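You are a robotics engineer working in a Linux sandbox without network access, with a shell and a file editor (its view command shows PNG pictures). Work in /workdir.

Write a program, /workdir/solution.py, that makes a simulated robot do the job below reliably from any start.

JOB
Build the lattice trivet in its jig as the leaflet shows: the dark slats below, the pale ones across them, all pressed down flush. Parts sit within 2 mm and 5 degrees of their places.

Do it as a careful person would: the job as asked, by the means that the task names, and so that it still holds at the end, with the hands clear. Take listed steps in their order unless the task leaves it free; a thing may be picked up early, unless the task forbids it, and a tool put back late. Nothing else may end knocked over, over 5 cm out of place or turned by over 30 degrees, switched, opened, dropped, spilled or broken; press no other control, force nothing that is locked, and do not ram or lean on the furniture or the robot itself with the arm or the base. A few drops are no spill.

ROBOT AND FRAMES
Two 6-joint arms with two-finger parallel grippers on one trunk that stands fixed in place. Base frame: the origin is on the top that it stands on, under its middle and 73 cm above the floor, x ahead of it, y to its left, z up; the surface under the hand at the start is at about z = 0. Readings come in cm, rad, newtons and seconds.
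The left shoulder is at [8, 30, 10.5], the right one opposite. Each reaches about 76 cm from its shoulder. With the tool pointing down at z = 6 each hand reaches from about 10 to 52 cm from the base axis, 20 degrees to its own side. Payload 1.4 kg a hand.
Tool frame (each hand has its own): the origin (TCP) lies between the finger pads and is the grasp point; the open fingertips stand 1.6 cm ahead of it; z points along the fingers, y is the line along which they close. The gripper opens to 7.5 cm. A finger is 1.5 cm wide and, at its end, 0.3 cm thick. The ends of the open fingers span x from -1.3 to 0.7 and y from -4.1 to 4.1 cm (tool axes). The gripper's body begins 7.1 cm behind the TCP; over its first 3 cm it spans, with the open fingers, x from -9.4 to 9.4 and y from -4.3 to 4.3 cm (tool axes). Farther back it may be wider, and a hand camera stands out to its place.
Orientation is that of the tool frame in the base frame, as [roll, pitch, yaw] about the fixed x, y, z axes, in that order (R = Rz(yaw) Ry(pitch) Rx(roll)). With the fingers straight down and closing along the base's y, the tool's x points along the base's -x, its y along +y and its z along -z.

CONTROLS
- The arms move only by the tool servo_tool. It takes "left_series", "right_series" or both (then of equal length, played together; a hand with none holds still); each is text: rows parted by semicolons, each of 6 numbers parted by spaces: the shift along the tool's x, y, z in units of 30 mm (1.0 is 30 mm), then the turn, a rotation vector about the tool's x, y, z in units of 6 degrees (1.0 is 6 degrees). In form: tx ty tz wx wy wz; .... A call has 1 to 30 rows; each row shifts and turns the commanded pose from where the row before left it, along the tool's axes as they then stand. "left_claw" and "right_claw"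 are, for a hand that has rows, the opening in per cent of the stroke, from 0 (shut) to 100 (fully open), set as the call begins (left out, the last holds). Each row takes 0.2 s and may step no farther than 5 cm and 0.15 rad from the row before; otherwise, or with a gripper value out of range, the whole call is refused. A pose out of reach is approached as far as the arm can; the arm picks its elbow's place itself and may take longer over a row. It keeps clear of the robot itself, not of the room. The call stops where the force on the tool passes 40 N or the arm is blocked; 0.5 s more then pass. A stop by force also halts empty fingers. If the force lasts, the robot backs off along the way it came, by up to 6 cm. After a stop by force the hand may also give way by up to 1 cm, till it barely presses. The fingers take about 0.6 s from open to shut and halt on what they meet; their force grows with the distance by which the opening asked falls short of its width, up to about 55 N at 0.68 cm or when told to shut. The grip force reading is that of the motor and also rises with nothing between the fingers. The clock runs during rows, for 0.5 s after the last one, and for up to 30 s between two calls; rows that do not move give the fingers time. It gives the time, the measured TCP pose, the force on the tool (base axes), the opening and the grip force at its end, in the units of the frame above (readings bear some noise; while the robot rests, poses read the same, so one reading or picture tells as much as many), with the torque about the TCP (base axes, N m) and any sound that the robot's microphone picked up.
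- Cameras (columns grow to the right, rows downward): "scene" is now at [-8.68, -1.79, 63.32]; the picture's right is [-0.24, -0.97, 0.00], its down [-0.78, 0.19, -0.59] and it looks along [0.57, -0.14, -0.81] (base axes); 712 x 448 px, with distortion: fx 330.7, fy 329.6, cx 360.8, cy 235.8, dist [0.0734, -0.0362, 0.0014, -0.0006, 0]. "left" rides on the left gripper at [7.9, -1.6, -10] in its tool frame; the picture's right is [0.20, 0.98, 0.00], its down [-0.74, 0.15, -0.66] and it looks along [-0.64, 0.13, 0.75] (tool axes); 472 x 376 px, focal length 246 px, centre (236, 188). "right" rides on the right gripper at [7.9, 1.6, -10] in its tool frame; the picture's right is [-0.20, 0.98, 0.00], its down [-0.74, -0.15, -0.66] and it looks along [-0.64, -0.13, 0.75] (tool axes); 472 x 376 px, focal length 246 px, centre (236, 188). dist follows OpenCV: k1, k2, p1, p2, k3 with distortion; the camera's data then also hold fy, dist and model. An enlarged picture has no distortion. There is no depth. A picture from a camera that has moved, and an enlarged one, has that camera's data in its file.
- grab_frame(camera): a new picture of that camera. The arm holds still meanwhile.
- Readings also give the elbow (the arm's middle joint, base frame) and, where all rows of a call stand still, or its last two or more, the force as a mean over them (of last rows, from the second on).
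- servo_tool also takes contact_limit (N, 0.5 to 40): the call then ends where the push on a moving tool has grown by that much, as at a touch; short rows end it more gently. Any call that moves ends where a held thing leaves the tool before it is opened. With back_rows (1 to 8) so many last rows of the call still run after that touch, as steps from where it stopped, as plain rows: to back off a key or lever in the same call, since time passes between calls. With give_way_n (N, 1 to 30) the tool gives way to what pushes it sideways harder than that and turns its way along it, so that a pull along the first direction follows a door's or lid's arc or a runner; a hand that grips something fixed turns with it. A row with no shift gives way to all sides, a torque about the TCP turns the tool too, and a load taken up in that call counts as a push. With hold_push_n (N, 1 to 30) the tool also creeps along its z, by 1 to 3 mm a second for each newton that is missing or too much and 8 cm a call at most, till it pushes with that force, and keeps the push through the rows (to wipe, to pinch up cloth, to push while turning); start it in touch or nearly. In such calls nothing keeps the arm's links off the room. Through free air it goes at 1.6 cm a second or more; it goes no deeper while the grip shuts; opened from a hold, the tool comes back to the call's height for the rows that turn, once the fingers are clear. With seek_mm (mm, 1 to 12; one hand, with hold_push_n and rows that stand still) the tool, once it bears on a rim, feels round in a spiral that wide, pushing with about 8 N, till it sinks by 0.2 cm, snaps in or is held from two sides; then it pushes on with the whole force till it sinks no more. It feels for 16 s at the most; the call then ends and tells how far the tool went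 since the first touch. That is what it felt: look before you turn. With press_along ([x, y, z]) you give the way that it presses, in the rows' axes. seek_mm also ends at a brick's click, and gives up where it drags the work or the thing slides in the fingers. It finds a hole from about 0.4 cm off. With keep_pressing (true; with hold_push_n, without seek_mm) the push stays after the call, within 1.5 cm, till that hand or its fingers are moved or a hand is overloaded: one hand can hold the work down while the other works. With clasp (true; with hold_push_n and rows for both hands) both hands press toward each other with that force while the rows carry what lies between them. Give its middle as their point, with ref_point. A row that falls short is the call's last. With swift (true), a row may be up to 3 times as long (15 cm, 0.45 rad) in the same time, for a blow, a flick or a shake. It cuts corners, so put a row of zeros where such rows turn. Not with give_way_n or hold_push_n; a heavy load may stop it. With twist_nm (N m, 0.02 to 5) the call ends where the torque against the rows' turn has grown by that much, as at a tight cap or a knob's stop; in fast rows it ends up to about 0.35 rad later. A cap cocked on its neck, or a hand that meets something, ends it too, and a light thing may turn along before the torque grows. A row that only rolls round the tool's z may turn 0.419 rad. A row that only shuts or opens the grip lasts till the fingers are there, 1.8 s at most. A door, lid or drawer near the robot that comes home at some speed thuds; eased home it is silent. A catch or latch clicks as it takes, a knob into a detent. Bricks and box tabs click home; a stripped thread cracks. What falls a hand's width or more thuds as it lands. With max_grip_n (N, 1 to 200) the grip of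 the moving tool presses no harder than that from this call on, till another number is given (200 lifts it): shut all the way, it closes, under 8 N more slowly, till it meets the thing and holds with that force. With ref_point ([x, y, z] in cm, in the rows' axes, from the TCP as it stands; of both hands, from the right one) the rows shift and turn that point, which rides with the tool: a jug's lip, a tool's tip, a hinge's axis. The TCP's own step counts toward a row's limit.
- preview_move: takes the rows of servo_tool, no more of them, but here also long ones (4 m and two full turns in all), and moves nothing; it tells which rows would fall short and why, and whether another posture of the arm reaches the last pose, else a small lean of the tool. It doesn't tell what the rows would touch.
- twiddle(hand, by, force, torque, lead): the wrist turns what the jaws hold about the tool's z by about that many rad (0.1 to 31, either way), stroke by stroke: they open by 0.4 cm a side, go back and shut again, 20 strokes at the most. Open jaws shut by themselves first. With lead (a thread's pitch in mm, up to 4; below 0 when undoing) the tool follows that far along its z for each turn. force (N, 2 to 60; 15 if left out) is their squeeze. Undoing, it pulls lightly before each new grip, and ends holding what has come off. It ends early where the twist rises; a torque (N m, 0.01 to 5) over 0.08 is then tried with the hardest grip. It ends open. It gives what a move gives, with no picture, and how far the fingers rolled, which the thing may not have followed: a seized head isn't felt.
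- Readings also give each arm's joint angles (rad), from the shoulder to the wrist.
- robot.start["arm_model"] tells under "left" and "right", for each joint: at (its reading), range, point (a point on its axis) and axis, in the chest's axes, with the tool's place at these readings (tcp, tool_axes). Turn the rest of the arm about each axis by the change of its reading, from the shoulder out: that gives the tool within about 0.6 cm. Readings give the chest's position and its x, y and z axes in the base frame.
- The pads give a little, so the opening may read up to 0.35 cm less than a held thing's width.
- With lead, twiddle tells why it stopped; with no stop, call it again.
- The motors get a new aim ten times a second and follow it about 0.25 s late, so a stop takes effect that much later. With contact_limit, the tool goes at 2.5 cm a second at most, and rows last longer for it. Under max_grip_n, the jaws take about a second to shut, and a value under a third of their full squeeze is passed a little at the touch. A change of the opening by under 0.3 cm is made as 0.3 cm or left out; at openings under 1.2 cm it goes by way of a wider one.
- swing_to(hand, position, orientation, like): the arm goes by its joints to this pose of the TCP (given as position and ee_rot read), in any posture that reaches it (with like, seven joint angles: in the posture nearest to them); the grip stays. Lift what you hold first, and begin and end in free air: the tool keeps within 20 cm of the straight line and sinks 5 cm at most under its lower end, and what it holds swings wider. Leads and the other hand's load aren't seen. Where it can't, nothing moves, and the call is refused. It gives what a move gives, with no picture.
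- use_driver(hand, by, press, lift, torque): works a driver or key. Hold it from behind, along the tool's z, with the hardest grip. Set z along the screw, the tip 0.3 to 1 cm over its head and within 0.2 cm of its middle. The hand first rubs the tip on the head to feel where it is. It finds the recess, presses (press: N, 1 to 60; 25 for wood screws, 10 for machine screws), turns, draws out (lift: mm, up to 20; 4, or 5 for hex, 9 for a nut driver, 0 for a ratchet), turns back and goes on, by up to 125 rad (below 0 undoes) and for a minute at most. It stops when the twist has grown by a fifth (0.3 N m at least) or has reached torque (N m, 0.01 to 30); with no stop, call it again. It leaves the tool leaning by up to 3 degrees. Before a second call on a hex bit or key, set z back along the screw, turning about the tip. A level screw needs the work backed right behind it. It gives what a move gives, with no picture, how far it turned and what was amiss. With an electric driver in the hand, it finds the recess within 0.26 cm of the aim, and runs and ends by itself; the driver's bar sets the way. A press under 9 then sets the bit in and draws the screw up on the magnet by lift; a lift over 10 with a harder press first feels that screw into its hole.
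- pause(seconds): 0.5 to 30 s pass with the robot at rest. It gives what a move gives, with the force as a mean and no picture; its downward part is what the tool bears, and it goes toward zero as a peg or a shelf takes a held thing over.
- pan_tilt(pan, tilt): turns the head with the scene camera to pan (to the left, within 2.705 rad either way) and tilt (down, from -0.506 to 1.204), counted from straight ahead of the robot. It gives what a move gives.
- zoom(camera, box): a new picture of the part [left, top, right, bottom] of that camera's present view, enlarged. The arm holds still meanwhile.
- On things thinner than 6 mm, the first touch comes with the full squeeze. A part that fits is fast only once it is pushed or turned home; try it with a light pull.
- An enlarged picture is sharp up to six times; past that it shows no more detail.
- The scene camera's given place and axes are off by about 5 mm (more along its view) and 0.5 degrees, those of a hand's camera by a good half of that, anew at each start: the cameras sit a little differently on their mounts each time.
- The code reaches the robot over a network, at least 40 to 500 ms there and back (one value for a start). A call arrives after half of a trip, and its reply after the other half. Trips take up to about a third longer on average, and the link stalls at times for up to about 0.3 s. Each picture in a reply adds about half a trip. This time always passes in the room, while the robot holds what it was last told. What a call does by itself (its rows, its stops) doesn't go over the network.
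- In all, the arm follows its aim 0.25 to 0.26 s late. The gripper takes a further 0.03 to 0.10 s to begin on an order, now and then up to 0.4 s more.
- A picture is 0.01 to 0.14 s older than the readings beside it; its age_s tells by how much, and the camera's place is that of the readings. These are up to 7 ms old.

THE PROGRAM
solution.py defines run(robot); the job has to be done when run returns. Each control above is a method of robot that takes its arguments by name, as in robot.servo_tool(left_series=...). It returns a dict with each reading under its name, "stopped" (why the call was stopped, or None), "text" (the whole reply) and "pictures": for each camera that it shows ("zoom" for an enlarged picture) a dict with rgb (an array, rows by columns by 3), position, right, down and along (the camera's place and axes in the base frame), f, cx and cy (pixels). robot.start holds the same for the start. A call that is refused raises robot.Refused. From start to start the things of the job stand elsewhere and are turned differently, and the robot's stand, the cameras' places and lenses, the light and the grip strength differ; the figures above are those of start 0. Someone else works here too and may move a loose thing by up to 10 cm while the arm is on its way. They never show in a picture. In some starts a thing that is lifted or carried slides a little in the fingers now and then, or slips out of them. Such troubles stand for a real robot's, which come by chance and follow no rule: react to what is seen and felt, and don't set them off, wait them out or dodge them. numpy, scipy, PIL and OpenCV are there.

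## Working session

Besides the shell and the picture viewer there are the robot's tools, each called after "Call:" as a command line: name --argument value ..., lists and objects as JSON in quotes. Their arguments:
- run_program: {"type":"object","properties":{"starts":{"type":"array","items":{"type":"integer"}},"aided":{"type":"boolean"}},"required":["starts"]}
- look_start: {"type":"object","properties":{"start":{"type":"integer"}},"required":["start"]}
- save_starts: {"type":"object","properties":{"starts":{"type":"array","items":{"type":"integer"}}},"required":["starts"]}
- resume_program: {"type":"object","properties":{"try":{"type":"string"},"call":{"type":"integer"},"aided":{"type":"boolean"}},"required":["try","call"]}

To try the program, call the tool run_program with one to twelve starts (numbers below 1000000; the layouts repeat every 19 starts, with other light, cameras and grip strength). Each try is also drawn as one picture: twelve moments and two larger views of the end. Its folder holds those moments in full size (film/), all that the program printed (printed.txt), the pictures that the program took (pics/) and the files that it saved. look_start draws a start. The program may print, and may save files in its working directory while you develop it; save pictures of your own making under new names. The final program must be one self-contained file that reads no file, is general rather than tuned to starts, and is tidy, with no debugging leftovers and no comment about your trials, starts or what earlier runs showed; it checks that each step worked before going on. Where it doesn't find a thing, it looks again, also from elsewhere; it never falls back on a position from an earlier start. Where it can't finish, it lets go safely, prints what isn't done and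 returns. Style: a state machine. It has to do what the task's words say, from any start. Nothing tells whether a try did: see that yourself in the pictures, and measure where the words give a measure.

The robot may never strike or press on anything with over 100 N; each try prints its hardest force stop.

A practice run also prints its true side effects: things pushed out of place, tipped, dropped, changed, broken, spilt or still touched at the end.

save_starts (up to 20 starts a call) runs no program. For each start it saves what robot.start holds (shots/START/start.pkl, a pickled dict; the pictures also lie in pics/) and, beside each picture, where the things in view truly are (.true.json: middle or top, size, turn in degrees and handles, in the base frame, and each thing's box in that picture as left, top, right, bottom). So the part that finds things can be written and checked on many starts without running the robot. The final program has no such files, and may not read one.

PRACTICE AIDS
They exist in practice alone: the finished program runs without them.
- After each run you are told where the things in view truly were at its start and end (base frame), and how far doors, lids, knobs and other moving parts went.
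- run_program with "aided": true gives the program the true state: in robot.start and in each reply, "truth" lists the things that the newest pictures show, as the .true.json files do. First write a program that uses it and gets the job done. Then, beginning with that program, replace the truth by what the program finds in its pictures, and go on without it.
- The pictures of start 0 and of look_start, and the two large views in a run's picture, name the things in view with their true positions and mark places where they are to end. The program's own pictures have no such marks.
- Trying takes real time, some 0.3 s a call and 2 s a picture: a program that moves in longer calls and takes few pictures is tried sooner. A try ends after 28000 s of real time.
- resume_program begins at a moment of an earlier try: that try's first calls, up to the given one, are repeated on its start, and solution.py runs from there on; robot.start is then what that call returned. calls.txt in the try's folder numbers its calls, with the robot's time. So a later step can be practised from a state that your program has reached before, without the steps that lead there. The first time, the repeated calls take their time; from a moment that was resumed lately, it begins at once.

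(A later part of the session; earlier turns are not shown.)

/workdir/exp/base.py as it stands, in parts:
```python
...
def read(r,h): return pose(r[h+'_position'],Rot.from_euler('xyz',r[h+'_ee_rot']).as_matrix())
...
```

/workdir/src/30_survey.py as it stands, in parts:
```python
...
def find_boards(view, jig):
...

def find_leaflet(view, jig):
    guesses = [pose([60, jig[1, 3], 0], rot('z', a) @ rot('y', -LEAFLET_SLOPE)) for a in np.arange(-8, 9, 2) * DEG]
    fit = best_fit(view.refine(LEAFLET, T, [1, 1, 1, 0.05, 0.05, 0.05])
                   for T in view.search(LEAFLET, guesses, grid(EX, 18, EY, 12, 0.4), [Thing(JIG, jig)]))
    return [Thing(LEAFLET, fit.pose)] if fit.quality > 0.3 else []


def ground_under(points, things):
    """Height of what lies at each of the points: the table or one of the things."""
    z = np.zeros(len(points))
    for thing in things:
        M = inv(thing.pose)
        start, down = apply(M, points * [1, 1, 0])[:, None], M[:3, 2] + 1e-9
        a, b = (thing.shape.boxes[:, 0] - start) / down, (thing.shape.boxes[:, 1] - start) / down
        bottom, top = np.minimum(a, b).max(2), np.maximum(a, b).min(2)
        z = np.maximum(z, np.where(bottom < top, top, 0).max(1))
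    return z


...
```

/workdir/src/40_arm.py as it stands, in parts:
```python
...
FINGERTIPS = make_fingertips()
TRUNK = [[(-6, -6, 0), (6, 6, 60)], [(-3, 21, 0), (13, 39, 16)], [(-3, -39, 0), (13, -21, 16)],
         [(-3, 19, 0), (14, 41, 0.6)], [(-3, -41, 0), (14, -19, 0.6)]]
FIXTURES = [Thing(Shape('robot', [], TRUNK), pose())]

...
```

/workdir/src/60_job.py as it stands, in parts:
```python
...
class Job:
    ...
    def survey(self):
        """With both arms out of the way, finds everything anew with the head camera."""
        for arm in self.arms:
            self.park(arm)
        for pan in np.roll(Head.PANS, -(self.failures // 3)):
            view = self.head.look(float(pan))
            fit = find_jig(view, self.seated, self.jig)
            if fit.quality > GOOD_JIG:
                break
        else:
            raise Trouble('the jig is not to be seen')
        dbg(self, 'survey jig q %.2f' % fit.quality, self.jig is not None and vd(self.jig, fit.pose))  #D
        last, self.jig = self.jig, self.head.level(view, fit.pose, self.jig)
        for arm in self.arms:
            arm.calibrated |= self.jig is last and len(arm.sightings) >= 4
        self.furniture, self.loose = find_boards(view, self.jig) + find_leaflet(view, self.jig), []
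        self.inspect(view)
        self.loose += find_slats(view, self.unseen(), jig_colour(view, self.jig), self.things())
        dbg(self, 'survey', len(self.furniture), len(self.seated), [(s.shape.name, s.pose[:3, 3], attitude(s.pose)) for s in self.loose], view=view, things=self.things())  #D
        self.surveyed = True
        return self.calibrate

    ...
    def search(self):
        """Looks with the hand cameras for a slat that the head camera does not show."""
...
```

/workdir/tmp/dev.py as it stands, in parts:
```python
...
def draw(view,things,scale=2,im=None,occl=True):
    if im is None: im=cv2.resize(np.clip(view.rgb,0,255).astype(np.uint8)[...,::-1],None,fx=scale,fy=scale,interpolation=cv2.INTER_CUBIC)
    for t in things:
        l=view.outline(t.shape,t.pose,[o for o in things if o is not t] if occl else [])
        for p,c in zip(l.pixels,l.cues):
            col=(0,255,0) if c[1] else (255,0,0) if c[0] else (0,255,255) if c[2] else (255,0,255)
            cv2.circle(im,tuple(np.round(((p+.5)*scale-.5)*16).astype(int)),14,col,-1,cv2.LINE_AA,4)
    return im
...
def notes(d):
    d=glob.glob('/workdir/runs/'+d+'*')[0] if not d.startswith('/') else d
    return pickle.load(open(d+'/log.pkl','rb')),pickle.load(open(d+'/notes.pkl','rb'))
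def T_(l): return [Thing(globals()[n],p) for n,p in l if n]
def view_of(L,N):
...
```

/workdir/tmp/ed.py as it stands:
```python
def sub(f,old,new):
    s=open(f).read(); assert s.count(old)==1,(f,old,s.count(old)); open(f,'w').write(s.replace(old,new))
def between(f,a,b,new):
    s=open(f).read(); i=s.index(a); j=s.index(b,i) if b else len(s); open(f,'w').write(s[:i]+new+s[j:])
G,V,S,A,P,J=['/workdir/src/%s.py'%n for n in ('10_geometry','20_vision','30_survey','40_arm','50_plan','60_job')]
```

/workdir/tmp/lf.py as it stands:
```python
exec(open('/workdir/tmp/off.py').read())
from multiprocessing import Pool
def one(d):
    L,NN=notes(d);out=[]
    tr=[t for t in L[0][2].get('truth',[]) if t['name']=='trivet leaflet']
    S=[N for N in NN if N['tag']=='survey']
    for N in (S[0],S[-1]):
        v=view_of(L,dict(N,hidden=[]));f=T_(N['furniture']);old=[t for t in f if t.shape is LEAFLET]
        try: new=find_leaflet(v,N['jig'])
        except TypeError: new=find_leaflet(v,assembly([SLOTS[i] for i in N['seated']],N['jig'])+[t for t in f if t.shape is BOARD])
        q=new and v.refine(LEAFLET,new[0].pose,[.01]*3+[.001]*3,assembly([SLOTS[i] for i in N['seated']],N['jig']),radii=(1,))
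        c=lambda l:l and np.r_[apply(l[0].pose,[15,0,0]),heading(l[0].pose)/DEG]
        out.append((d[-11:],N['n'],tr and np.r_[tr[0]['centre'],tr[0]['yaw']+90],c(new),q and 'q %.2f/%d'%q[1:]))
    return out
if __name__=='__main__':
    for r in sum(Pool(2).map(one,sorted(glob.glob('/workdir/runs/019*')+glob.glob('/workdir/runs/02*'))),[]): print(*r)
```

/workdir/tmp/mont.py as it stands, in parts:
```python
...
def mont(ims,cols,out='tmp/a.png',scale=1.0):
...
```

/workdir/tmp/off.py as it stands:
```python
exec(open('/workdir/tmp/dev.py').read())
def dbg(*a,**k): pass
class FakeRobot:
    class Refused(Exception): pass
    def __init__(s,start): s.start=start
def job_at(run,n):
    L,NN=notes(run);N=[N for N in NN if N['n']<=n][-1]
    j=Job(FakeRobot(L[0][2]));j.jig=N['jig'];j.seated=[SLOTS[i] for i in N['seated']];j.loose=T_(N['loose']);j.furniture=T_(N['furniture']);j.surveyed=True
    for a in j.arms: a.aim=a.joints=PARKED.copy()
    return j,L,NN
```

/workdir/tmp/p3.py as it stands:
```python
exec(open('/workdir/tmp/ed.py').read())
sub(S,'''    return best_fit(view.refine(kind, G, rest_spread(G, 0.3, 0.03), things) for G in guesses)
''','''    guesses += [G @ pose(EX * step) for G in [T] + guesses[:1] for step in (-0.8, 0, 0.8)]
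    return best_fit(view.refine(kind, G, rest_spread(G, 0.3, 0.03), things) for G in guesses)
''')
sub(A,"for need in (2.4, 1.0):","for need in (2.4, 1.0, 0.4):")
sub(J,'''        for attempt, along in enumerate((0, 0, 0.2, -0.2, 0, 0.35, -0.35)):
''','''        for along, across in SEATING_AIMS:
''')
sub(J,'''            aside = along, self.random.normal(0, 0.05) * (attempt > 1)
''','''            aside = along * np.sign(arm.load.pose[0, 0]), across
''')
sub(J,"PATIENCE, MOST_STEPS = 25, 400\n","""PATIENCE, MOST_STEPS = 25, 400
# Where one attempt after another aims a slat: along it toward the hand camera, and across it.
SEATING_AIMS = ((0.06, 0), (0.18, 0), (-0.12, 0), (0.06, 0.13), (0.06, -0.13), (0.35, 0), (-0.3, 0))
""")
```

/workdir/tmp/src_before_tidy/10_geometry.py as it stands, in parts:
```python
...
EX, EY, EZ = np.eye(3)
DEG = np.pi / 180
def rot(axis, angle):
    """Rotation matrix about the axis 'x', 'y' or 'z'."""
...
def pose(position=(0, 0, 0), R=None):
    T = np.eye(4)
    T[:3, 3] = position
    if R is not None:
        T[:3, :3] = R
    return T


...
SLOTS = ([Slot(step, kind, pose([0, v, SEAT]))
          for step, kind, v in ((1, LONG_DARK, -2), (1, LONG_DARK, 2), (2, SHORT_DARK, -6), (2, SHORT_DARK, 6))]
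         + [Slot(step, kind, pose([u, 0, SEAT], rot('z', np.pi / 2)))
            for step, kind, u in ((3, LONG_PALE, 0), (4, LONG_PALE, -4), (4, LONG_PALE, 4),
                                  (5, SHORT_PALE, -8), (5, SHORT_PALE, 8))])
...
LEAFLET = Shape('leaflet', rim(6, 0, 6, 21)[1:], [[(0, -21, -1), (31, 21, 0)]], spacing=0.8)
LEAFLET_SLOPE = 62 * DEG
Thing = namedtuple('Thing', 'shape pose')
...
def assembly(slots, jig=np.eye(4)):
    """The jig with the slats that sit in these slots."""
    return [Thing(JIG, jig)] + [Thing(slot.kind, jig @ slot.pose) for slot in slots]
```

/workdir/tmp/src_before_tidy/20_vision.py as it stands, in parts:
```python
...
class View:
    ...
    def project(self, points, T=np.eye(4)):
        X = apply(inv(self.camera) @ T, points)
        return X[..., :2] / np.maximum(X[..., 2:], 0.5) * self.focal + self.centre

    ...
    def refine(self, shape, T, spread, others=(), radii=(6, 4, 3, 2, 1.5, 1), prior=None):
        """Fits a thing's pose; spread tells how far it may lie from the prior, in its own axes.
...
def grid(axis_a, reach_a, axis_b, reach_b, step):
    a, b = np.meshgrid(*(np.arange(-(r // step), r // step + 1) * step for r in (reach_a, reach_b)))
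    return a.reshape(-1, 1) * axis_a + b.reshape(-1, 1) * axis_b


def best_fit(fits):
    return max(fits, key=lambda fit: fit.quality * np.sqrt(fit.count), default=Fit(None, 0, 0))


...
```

View /workdir/tmp/a.png

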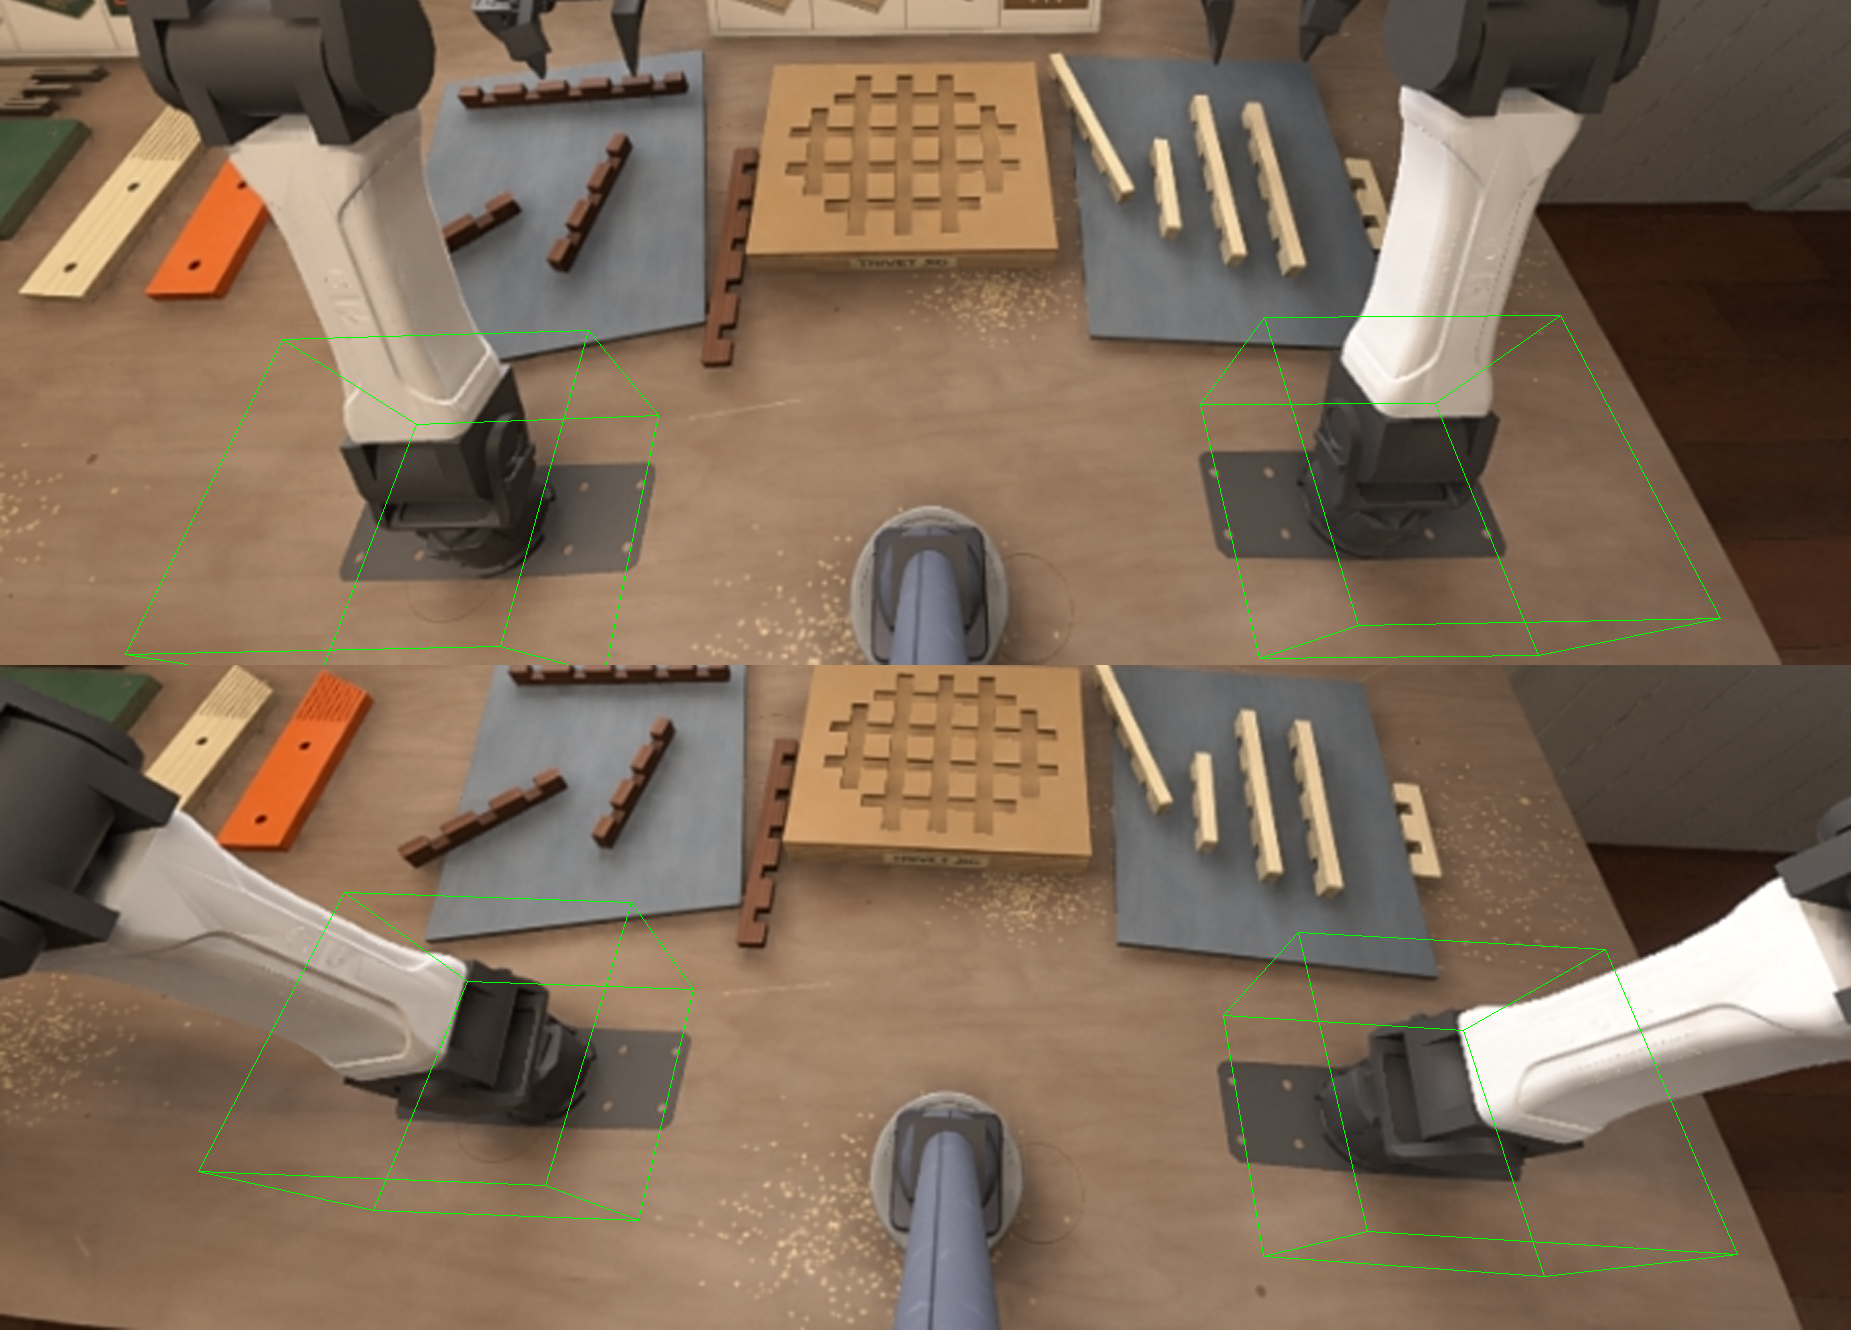

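```bash
cd /workdir; python - <<'E'
exec(open('tmp/ed.py').read())
between(A,"TRUNK = [","FIXTURES = [","""TRUNK = [[(-6, -6, 0), (6, 6, 60)], [(0, 24, 0), (12, 36, 16)], [(0, -36, 0), (12, -24, 16)],
         [(1, 19, 0), (11, 41, 0.6)], [(1, -41, 0), (11, -19, 0.6)]]
""")
between(S,"def find_leaflet","\n\ndef ground_under","""def find_leaflet(view, jig, things):
    \"\"\"The leaflet stands somewhere behind the jig, which may hide a part of it.\"\"\"
    fits = []
    for behind in np.arange(13, 38, 4):
        guesses = [pose([jig[0, 3] + behind, jig[1, 3], 0], rot('z', a) @ rot('y', -LEAFLET_SLOPE))
                   for a in np.arange(-8, 9, 2) * DEG]
        fits += [view.refine(LEAFLET, T, [1, 1, 1, 0.05, 0.05, 0.05], things)
                 for T in view.search(LEAFLET, guesses, grid(EX, 2.1, EY, 16, 0.4), things, keep=2)]
    fit = best_fit(fits)
    return [Thing(LEAFLET, fit.pose)] if fit.quality > 0.55 else []
""")
sub(J,"""        self.furniture, self.loose = find_boards(view, self.jig) + find_leaflet(view, self.jig), []
""","""        self.furniture = find_boards(view, self.jig) + find_leaflet(view, self.jig, assembly(self.seated, self.jig))
        self.loose = []
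""")
E
python - <<'E'
s=open('/workdir/tmp/lf.py').read()
a=s.index("        try: new");b=s.index("        q=new")
s=s[:a]+"        t0=time.process_time();new=find_leaflet(v,N['jig'],assembly([SLOTS[i] for i in N['seated']],N['jig']));dt=time.process_time()-t0\n"+s[b:]
s=s.replace("q and 'q %.2f/%d'%q[1:]))","q and 'q %.2f/%d'%q[1:],'%.1fs'%dt))")
s=s.replace("[]): print(*r)","[]):\n        if not len(r[3]) or abs(r[2]-r[3]-[2.3,0,0,0]).max()>1.2 or '53' in r[0] or '72' in r[0]: print(*r)")
open('/workdir/tmp/lf.py','w').write(s)
E
python tmp/lf.py; ls -t tmp/*.py | head -50 | tr '\n' ' '
```

```text
020_start46 10 [67.9  2.9 13.3  1. ] [66.98  3.59 13.64  0.95] q 0.88/76 0.3s
020_start46 387 [67.9  2.9 13.3  1. ] [66.95  3.58 13.68  0.97] q 0.88/76 0.4s
021_start53 10 [62.7  8.1 13.3  0. ] [60.6   8.49 13.57  0.12] q 0.87/54 0.3s
021_start53 383 [62.7  8.1 13.3  0. ] [60.59  8.48 13.58  0.25] q 0.87/55 0.5s
022_start61 340 [66.   1.2 13.3 -2. ] [62.5   0.82 13.71 -1.35] q 0.88/82 0.5s
022_start72 10 [62.7  8.1 13.3  0. ] [60.52  9.28 13.65  0.99] q 0.88/54 0.4s
022_start72 204 [62.7  8.1 13.3  0. ] [60.54  9.28 13.63  0.99] q 0.89/54 0.4s
tmp/lf.py tmp/base.py tmp/d58.py tmp/d72.py tmp/ly.py tmp/t21.py tmp/p3.py tmp/t22.py tmp/bias.py tmp/tru.py tmp/p2.py tmp/att.py tmp/p1.py tmp/off.py tmp/jigtruth.py tmp/t20.py tmp/t17.py tmp/t19.py tmp/ed.py tmp/t18.py tmp/t16.py tmp/t15.py tmp/t14.py tmp/dev.py tmp/show.py tmp/t13.py tmp/t12.py tmp/t11.py tmp/t10.py tmp/t9.py tmp/t8.py tmp/t7.py tmp/t6.py tmp/t5.py tmp/t4.py tmp/t3.py tmp/t.py tmp/data.py tmp/t2.py tmp/mont.py tmp/meas.py 
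```

```bash
cd /workdir; cat tmp/p1.py tmp/p2.py tmp/p3.py | head -120; sed -n '/^165 > choose\|^158 plan/,/^233 TROUBLE/p' runs/022_start64/debug.txt | cut -c1-260
```

```text
exec(open('/workdir/tmp/ed.py').read())
# arm
sub(A,'''    def margin(self, q):
        """How far the posture keeps from the ends of the joints' travel and from a stretched elbow."""
        return min((q - LIMITS[0]).min(), (LIMITS[1] - q).min(), (q[2] - 0.5) / 3, (2.7 - q[2]) / 3)
''','''    def margins(self, q):
        """How far the posture keeps from the ends of the joints' travel and from a stretched elbow."""
        return np.concatenate([q - LIMITS[0], LIMITS[1] - q, [(q[2] - 0.5) / 3, (2.7 - q[2]) / 3]])

    def margin(self, q):
        return self.margins(q).min()
''')
sub(A,'''        self.errors = np.zeros(len(self.ERROR_SPREAD))
        self.sightings, self.reference = [], None
        self.load = None
''','''        self.load = self.reference = None
        self.forget_calibration()
''')
sub(A,'''    def calibrate(self, camera):''','''    def forget_calibration(self):
        self.errors, self.sightings, self.calibrated = np.zeros(len(self.ERROR_SPREAD)), [], False

    def calibrate(self, camera):''')
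# plan
sub(P,"Drag = namedtuple('Drag', 'arm slat touch shift')","Push = namedtuple('Push', 'arm slat touch shift')")
between(P,"def plan_handover(","def search_postures",'''def plan_handover(giver, held, taker, options, things, random):
    """Where the giver holds out its slat (held is its pose in the hand), and by which of the grips it is taken."""
    grip, gap = inv(held.pose), width(quarter_turns(-held.pose[2, :3]))
    corners = np.array(list(itertools.product((-9.4, 9.9), (-4.3, 4.3), (-7, -11.5))))

    def hands_fit(other):
        lift, hands = pose(EZ * 50), ((grip, gap + 1.6), (other, RECEIVE))
        return all(distance_from([Thing(hand_shape(a_gap), lift @ a)], apply(lift @ b, hand_points(b_gap))) > 0.9
                   for (a, a_gap), (b, b_gap) in (hands, hands[::-1]))

    def stances(place, other):
        return [(arm, place @ T @ pose(-EZ * back)) for arm, T in ((giver, grip), (taker, other)) for back in (0, STAND_OFF + 1)]

    def strain(place, other):
        parts = [(abs(place[:3, 3] - [31, 0, 12]) - [8, 10, 1]) * 0.005]
        for arm, T in stances(place, other):
            parts += [0.25 - arm.margins(arm.solve(T)), (10 - apply(T, corners)[:, 2]) * 0.05]
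        return np.maximum(np.concatenate(parts), 0)

    def is_free(place, other):
        in_the_way = giver.as_things(giver.joints_for(place @ grip), gap)
        postures = [(arm, arm.joints_for(T)) for arm, T in stances(place, other)]
        return (all(arm.margin(q) > 0.07 and arm.clearance(q, things, OPEN) > 2.9 for arm, q in postures)
                and giver.clearance(postures[0][1], things, gap, held) > 2.9
                and all(taker.clearance(q, in_the_way, opening) > 0.8 for (_, q), opening in zip(postures[2:], (RECEIVE, OPEN))))

    found = []
    for cost, other in itertools.islice((o for o in options if hands_fit(o[1])), 12):
        if found and cost > min(f[0] for f in found) - 0.5:
            break
        starts = [pose([32, 0, 17], R) for R in Rotation.random(120, random_state=random).as_matrix()]
        for start in sorted(starts, key=lambda place: np.linalg.norm(strain(place, other)))[:3]:
            best = least_squares(lambda d: strain(start @ from_vector(d), other), np.zeros(6),
                                 x_scale=[20, 20, 20, 1, 1, 1], max_nfev=25)
            place = start @ from_vector(best.x)
            if is_free(place, other):
                found.append((cost + 5 * np.linalg.norm(best.fun), Handover(place, other)))
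    return min(found, key=lambda f: f[0], default=(0, None))[1]


def push_touches(arms, slat, way, length, things):
    """The tool poses, with costs and arms, from which shut fingertips can push a slat so far along the way."""
    points = apply(slat.pose, slat_points(slat.shape))
    tip = slat.pose[:3, 3] + way[:, 0] * (((points - slat.pose[:3, 3]) @ way[:, 0]).min() - RUN_UP)
    ground = ground_under(tip + np.linspace(-0.5, RUN_UP - 0.3, 5)[:, None] * way[:, 0], things).max()
    if ground > points[:, 2].max() - 0.25:
        return
    tip[2] = max(points[:, 2].min() + 0.45, ground - 0.2)
    clear_of_ground = pose(EZ * max(ground + 0.6 - tip[2], 0))
    for arm, side, lean, tilt in itertools.product(arms, (90, -90), LEANS[1::2], np.array([-15, 0, 15]) * DEG):
        T = pose(tip, way @ rot('y', tilt) @ rot('z', side * DEG) @ rot('y', -lean)) @ DOWN @ pose(-EZ * TIP)
        cost = max(stance_cost(arm, pose(way[:, 0] * k * (length + RUN_UP)) @ clear_of_ground @ T, things, 0.2) for k in (0, 0.5, 1))
        yield cost + 1.5 * np.hypot(lean, tilt), arm, T


def plan_push(arms, slat, things):
    """How a slat can be pushed, by its side or its end, to where there is room to grip it."""
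    points = apply(slat.pose, slat_points(slat.shape)) + EZ * 0.3
    room = min(distance_from(things, points), 0.2) - 0.15
    for length, angle in itertools.product((2.5, 4, 6, 9, 13, 18), np.array([90, 270, 180, 0]) * DEG):
        way = rot('z', heading(slat.pose) + angle)
        shift = way[:, 0] * length
        moved = Thing(slat.shape, pose(shift) @ slat.pose)
        if (all(distance_from(things, points + k * shift) > room for k in np.linspace(0, 1, 9))
                and any(next(pick_ups(arm, moved, things), None) for arm in arms)):
            best = cheapest(push_touches(arms, slat, way, length, things), lambda touch: 0)
            if best:
                return Push(best[1], slat, inv(slat.pose) @ best[2], shift)
    return None


''')
sub(P,"RELEASE, RECEIVE, STAND_OFF = 2.8, 3.6, 5.5","RELEASE, RECEIVE, STAND_OFF, RUN_UP = 2.8, 3.6, 5.5, 1.0")
# vision: sign-free search
sub(V,'''            use = line.cues.any(1)
            if use.sum() < 10:
                continue
            pixels = self.project(apply(T, line.points[use]) + shifts[:, None]).astype(np.float32)
            nx, ny = line.inward[use].T.astype(np.float32)[..., None] * line.cues[use] * line.weights[use, None]
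            score = sum((cv2.remap(g, pixels, None, cv2.INTER_NEAREST) * n).sum((1, 2)) for g, n in ((gx, nx), (gy, ny)))
''','''            signed = line.cues.any(1).sum() >= 10
            use = line.cues.any(1) | ~signed
            if use.sum() < 10:
                continue
            pixels = self.project(apply(T, line.points[use]) + shifts[:, None]).astype(np.float32)
            normals = (line.inward * line.weights[:, None])[use].T.astype(np.float32)[..., None]
            rise = sum(cv2.remap(g, pixels, None, cv2.INTER_NEAREST) * n for g, n in zip((gx, gy), normals))
            score = (rise * line.cues[use]).sum((1, 2)) if signed else abs(rise).max(2).sum(1)
''')
# survey
between(S,"def find_jig(","def find_boards",'''def best_of_aliases(view, fit, seated=(), others=()):
    """The jig's pattern also fits a pitch off: this tries the neighbouring poses as well."""
    guesses = [] if fit.pose is None else [fit.pose @ pose(way * PITCH) for way in (EX, -EX, EY, -EY)]
    return best_fit([fit] + [fit_jig(view, T, 1, seated=seated, others=others, keep=1) for T in guesses])


158 plan left long pale slat att 0 cost 2.2 grip [ 4.5  -0.    1.57] [-0.17  0.   -0.98] 2.7
158 > pick t 292 cpu 42
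161 lying q 0.82/129 [-0.12  0.05  0.1  -1.77  1.09 -0.2 ]
164 lying q 0.77/115 [-0.14 -0.13  0.04 -5.04  0.03  0.08]
166 at grasp [ 0.03 -0.02  0.06] [-0.04 -0.02 -0.05  0.06 -0.44 -0.12]
167 gap 1.12 held [-4.1   0.01  2.42]
169 held q 0.55/33 [-0.17 -0.02  0.08  0.06 -0.03 -0.45]
169 > deliver t 311 cpu 42
169 > seat t 311 cpu 42
171 held q 0.59/34 [ 0.09 -0.    0.05  0.06 -0.01  0.12]
171 jig q 0.72/569 [-0.06  0.01  0.02 -0.19  0.15 -0.08]
171    ERR [0.19 0.15 4.45 0.19 0.19 4.55] lead [-0.2   0.36 -0.44 -0.06 -0.02 -0.11] F [ 1.6 -0.8  0.6]
173 held q 0.60/34 [ 0.02 -0.    0.05  0.05 -0.01  0.14]
173 jig q 0.72/522 [-0.05  0.02  0.   -0.13  0.09  0.02]
173    ERR [ 0.02 -0.1   2.86  0.02 -0.01  2.86] lead [-0.31  0.55 -0.19 -0.29 -0.38 -0.41] F [ 0.4 -1.7  1. ]
182    settled [ 0.08 -0.01  1.42  0.08 -0.01  1.42]
183    plunged [-0.05 -0.01  0.94 -0.05 -0.04  0.89] [ 1.  -0.1  2.1]
184    pressed [-0.16  0.07  0.88 -0.16  0.05  0.61] [0.4 0.8 2. ]
185    pressed [-0.17  0.21  0.45 -0.17  0.15  0.12] [-0.6  0.2  4.3]
186 held q 0.64/34 [ 0.02 -0.    0.03  0.02  0.    0.21]
186 jig q 0.69/443 [-0.27 -0.04 -0.07 -0.01  0.3  -0.23]
186    ERR [-0.08 -0.08  0.57 -0.09  0.01  0.2 ] lead [-0.05  1.8   0.55  1.79 -0.15  0.04] F [-0.6  0.2  4.3]
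189 > verify t 342 cpu 44
191 jig q 0.67/633 [-0.12 -0.02  0.02 -0.07  0.11 -0.25]
191 verify 4 q 0.78 [ 0.32 -0.01  1.13  0.32  0.16  0.64]
191 TROUBLE the long pale slat does not sit flush
191 > choose t 345 cpu 44
191 > survey t 345 cpu 44
201 survey jig q 0.61 [ 0.02  0.   -0.03  0.02 -0.01  0.04]
201 inspect 0 True q 0.59 [ 0.   -0.02  0.1  -0.    0.01 -0.02]
201 inspect 1 True q 0.60 [ 0.   -0.03  0.08  0.    0.02 -0.03]
201 inspect 2 True q 0.14 [-0.   -0.01 -0.25 -0.    0.01 -0.26]
201 TROUBLE a short dark slat does not sit in its place
201 inspect 3 True q 0.62 [ 0.    0.01  0.06  0.    0.02 -0.06]
201 inspect 4 False q 0.75 [ 0.05 -0.14  0.88  0.03  0.12  0.08]
201 survey 3 3 [('long pale slat', ([33.23, 12.04,  4.98]), 0), ('long pale slat', ([ 39.38, -18.12,   2.  ]), 0), ('long pale slat', ([ 38.6 , -22.94,   2.  ]), 0), ('short pale slat', ([ 37.77, -13.32,   2.  ]), 0), ('short pale slat', ([ 31.54, -31.49,   1.
201 > calibrate t 373 cpu 57
201 > choose t 373 cpu 57
201 plan left long pale slat att 0 cost 2.9 grip [ 4.49 -0.    1.53] [-0.05  0.   -1.  ] 2.7
201 > pick t 374 cpu 57
204 lying q 0.84/113 [ 0.03  0.1   0.06 -3.86  0.89 -0.86]
206 lying q 0.89/82 [0.17 0.02 0.03 0.17 0.46 0.08]
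207 at grasp [-0.08 -0.01  0.1 ] [ 0.01 -0.08 -0.11 -0.13  0.05 -0.02]
208 gap 1.1 held [-4.42  0.07  1.86]
210 held q 0.65/33 [ 0.1   0.02 -0.01 -0.02  0.02  0.23]
210 > deliver t 391 cpu 58
210 > lay_down t 391 cpu 58
210 lay at [15.   6.   1.1] 100.0
212 held q 0.63/33 [-0.   -0.01 -0.    0.01  0.02  0.  ]
215 > choose t 401 cpu 59
215 > survey t 401 cpu 59
225 survey jig q 0.68 [ 0.03  0.01 -0.04 -0.   -0.02  0.03]
225 inspect 0 True q 0.64 [ 0.   -0.02  0.1   0.    0.02 -0.02]
225 inspect 1 True q 0.64 [ 0.   -0.01  0.07  0.    0.02 -0.04]
225 inspect 3 True q 0.69 [ 0.    0.01  0.07  0.   -0.01 -0.05]
225 inspect 2 False q 0.14 [-0.   -0.   -0.27 -0.    0.01 -0.27]
225 survey 3 3 [('long pale slat', ([ 39.37, -18.13,   2.  ]), 0), ('long pale slat', ([ 38.59, -22.94,   2.  ]), 0), ('long pale slat', ([15.1 ,  6.26,  1.1 ]), 0), ('short pale slat', ([ 37.77, -13.33,   2.  ]), 0), ('short pale slat', ([ 31.53, -31.5 ,   1.
225 > calibrate t 425 cpu 70
225 > choose t 425 cpu 70
225 plan left short dark slat att 1 cost 2.7 grip [5.47 1.54 0.  ] [-0.09 -1.   -0.  ] 3.7
225 > pick t 425 cpu 70
228 lying q 0.58/62 [-0.28  0.05 -0.03  0.09 -0.27  0.1 ]
230 lying q 0.50/77 [ 0.04 -0.18 -0.03  0.63  0.04 -0.03]
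232 at grasp [-0.01  0.   -0.01] [ 0.01  0.01  0.01 -0.11  0.02 -0.12]
233 gap 1.12 held [5.31 0.   2.  ]
233 TROUBLE the fingers did not close on the short dark slat as they should
```

```bash
cd /workdir; python - <<'E'
exec(open('/workdir/tmp/off.py').read())
L,NN=notes('022_start64')
ims=[]
def crop(N,draw_=True):
    v=view_of(L,dict(N,hidden=[]));c=v.project(N['jig'][None,:3,3])[0].astype(int)
    im=draw(v,T_(N['things']) if draw_ else [],2)
    return im[2*c[1]-300:2*c[1]+300,2*c[0]-330:2*c[0]+330]
for n in (158,201,225):
    N=[N for N in NN if N['n']==n and N['tag']=='survey'][0];ims.append(crop(N,False))
for n,tag in ((186,'jig'),(191,'verify'),(228,'lying')):
    N=[N for N in NN if N['n']==n and N['tag'].startswith(tag)][0];v=view_of(L,N);ims.append(cv2.resize(draw(v,T_(N['things'])[-1:],1.4),(660,526)))
mont(ims,3)
for n in (148,150,158,173,186,191,193,201,228,243):
    r=L[n][2]
    for t in r.get('truth',[]):
        if 'short walnut' in t['name'] or ('long maple' in t['name'] and t['centre'][2]>3): print(n,t['name'],t['centre'],t['yaw'],t['tilt'],t['foot_top_z'])
E
grep -n "verify [23]" -B14 runs/022_start64/debug.txt | grep -E "ERR|verify [0-9]|pressed|plunged|settled" | cut -c1-150
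```

```text
148 short walnut slat [31.1, 17.1, 4.5] 23.0 0 [3.4, 5.6]
148 short walnut slat [35.9, 6.1, 4.5] 23.0 0 [3.4, 5.6]
150 short walnut slat [31.1, 17.1, 4.5] 23.0 0 [3.4, 5.6]
150 short walnut slat [35.9, 6.1, 4.5] 23.0 0 [3.4, 5.6]
158 short walnut slat [31.1, 17.1, 4.5] 23.0 0 [3.4, 5.6]
158 short walnut slat [35.9, 6.1, 4.5] 23.0 0 [3.4, 5.6]
173 short walnut slat [31.1, 17.1, 4.5] 23.0 0 [3.4, 5.6]
173 short walnut slat [35.9, 6.1, 4.5] 23.0 0 [3.4, 5.6]
173 long maple slat [33.4, 11.7, 7.6] 114.0 1 [6.4, 8.8]
186 short walnut slat [31.1, 17.1, 4.5] 23.0 0 [3.4, 5.6]
186 short walnut slat [36.0, 5.7, 4.5] 23.0 43 [3.3, 5.8]
186 long maple slat [33.4, 11.6, 5.1] 113.0 1 [3.8, 6.5]
191 short walnut slat [31.1, 17.1, 4.5] 23.0 0 [3.4, 5.6]
191 short walnut slat [36.0, 5.7, 4.5] 23.0 44 [3.3, 5.8]
191 long maple slat [33.5, 11.6, 4.9] 113.0 4 [3.3, 6.6]
193 short walnut slat [31.1, 17.1, 4.5] 23.0 0 [3.4, 5.6]
193 short walnut slat [36.0, 5.7, 4.5] 23.0 44 [3.3, 5.8]
193 long maple slat [33.5, 11.6, 4.9] 113.0 4 [3.3, 6.6]
201 short walnut slat [31.1, 17.1, 4.5] 23.0 0 [3.4, 5.6]
201 short walnut slat [36.0, 5.7, 4.5] 23.0 44 [3.3, 5.8]
201 long maple slat [33.5, 11.6, 4.9] 113.0 4 [3.3, 6.6]
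228 short walnut slat [31.1, 17.1, 4.5] 23.0 0 [3.4, 5.6]
228 short walnut slat [36.0, 5.7, 4.6] 23.0 43 [3.3, 5.8]
243 short walnut slat [31.1, 17.1, 4.5] 23.0 0 [3.4, 5.6]
243 short walnut slat [35.8, 6.1, 4.5] 23.0 0 [3.4, 5.6]
88-105    ERR [-0.15  0.13  4.5  -0.15  0.12  4.49] lead [-0.02  0.39 -0.52 -0.07  0.23  0.2 ] F [ 2.1 -0.3  0.3]
91-108    ERR [-0.17  0.05  0.71 -0.17  0.03  0.72] lead [-0.08  0.55 -0.52  0.11  0.01 -0.  ] F [ 0.6 -0.3 -0.6]
92-113    settled [-0.03  0.03  0.81 -0.03  0.04  0.74]
93-114    plunged [-0.12 -0.01  0.43 -0.12 -0.04  0.43] [ 1.6 -1.1  4. ]
94-115    pressed [-0.11  0.08  0.18 -0.11  0.04  0.26] [-0.4  0.   0.9]
95-116    pressed [-0.13  0.09  0.06 -0.13  0.06  0.14] [ 3.6 -1.9  8.9]
98-117    ERR [0.02 0.04 0.12 0.02 0.02 0.18] lead [-0.08  1.46  1.35 -0.65  1.14 -0.17] F [ 3.6 -1.9  8.9]
101:122 verify 3 q 0.69 [-0.    0.04  0.16 -0.    0.01  0.05]
114-136    ERR [ 0.11 -0.05  4.16  0.11 -0.1   4.14] lead [-0.17  0.06 -0.64  0.21  0.07  0.14] F [ 1.3 -1.4  0. ]
117-138    ERR [0.05 0.07 1.1  0.05 0.03 1.  ] lead [-0.13  0.35 -0.56  0.11 -0.14  0.05] F [0.9 0.  0.1]
118-139    settled [0.07 0.03 0.95 0.07 0.04 0.88]
119-140    plunged [-0.02  0.02  0.21 -0.02  0.03  0.16] [-0.3 -0.4  1.1]
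120-141    pressed [ 0.03  0.06  0.02  0.03  0.04 -0.05] [ 0.9 -1.   3.7]
121-142    pressed [ 0.05  0.05 -0.02  0.05  0.03 -0.12] [ 2.9 -3.  10.3]
124-143    ERR [-0.06  0.01  0.08 -0.06  0.04  0.04] lead [-0.06  2.35  1.31 -0.37  1.35 -0.08] F [ 2.9 -3.  10.3]
127:148 verify 2 q 0.66 [ 0.01 -0.03  0.14  0.01  0.01  0.05]
```

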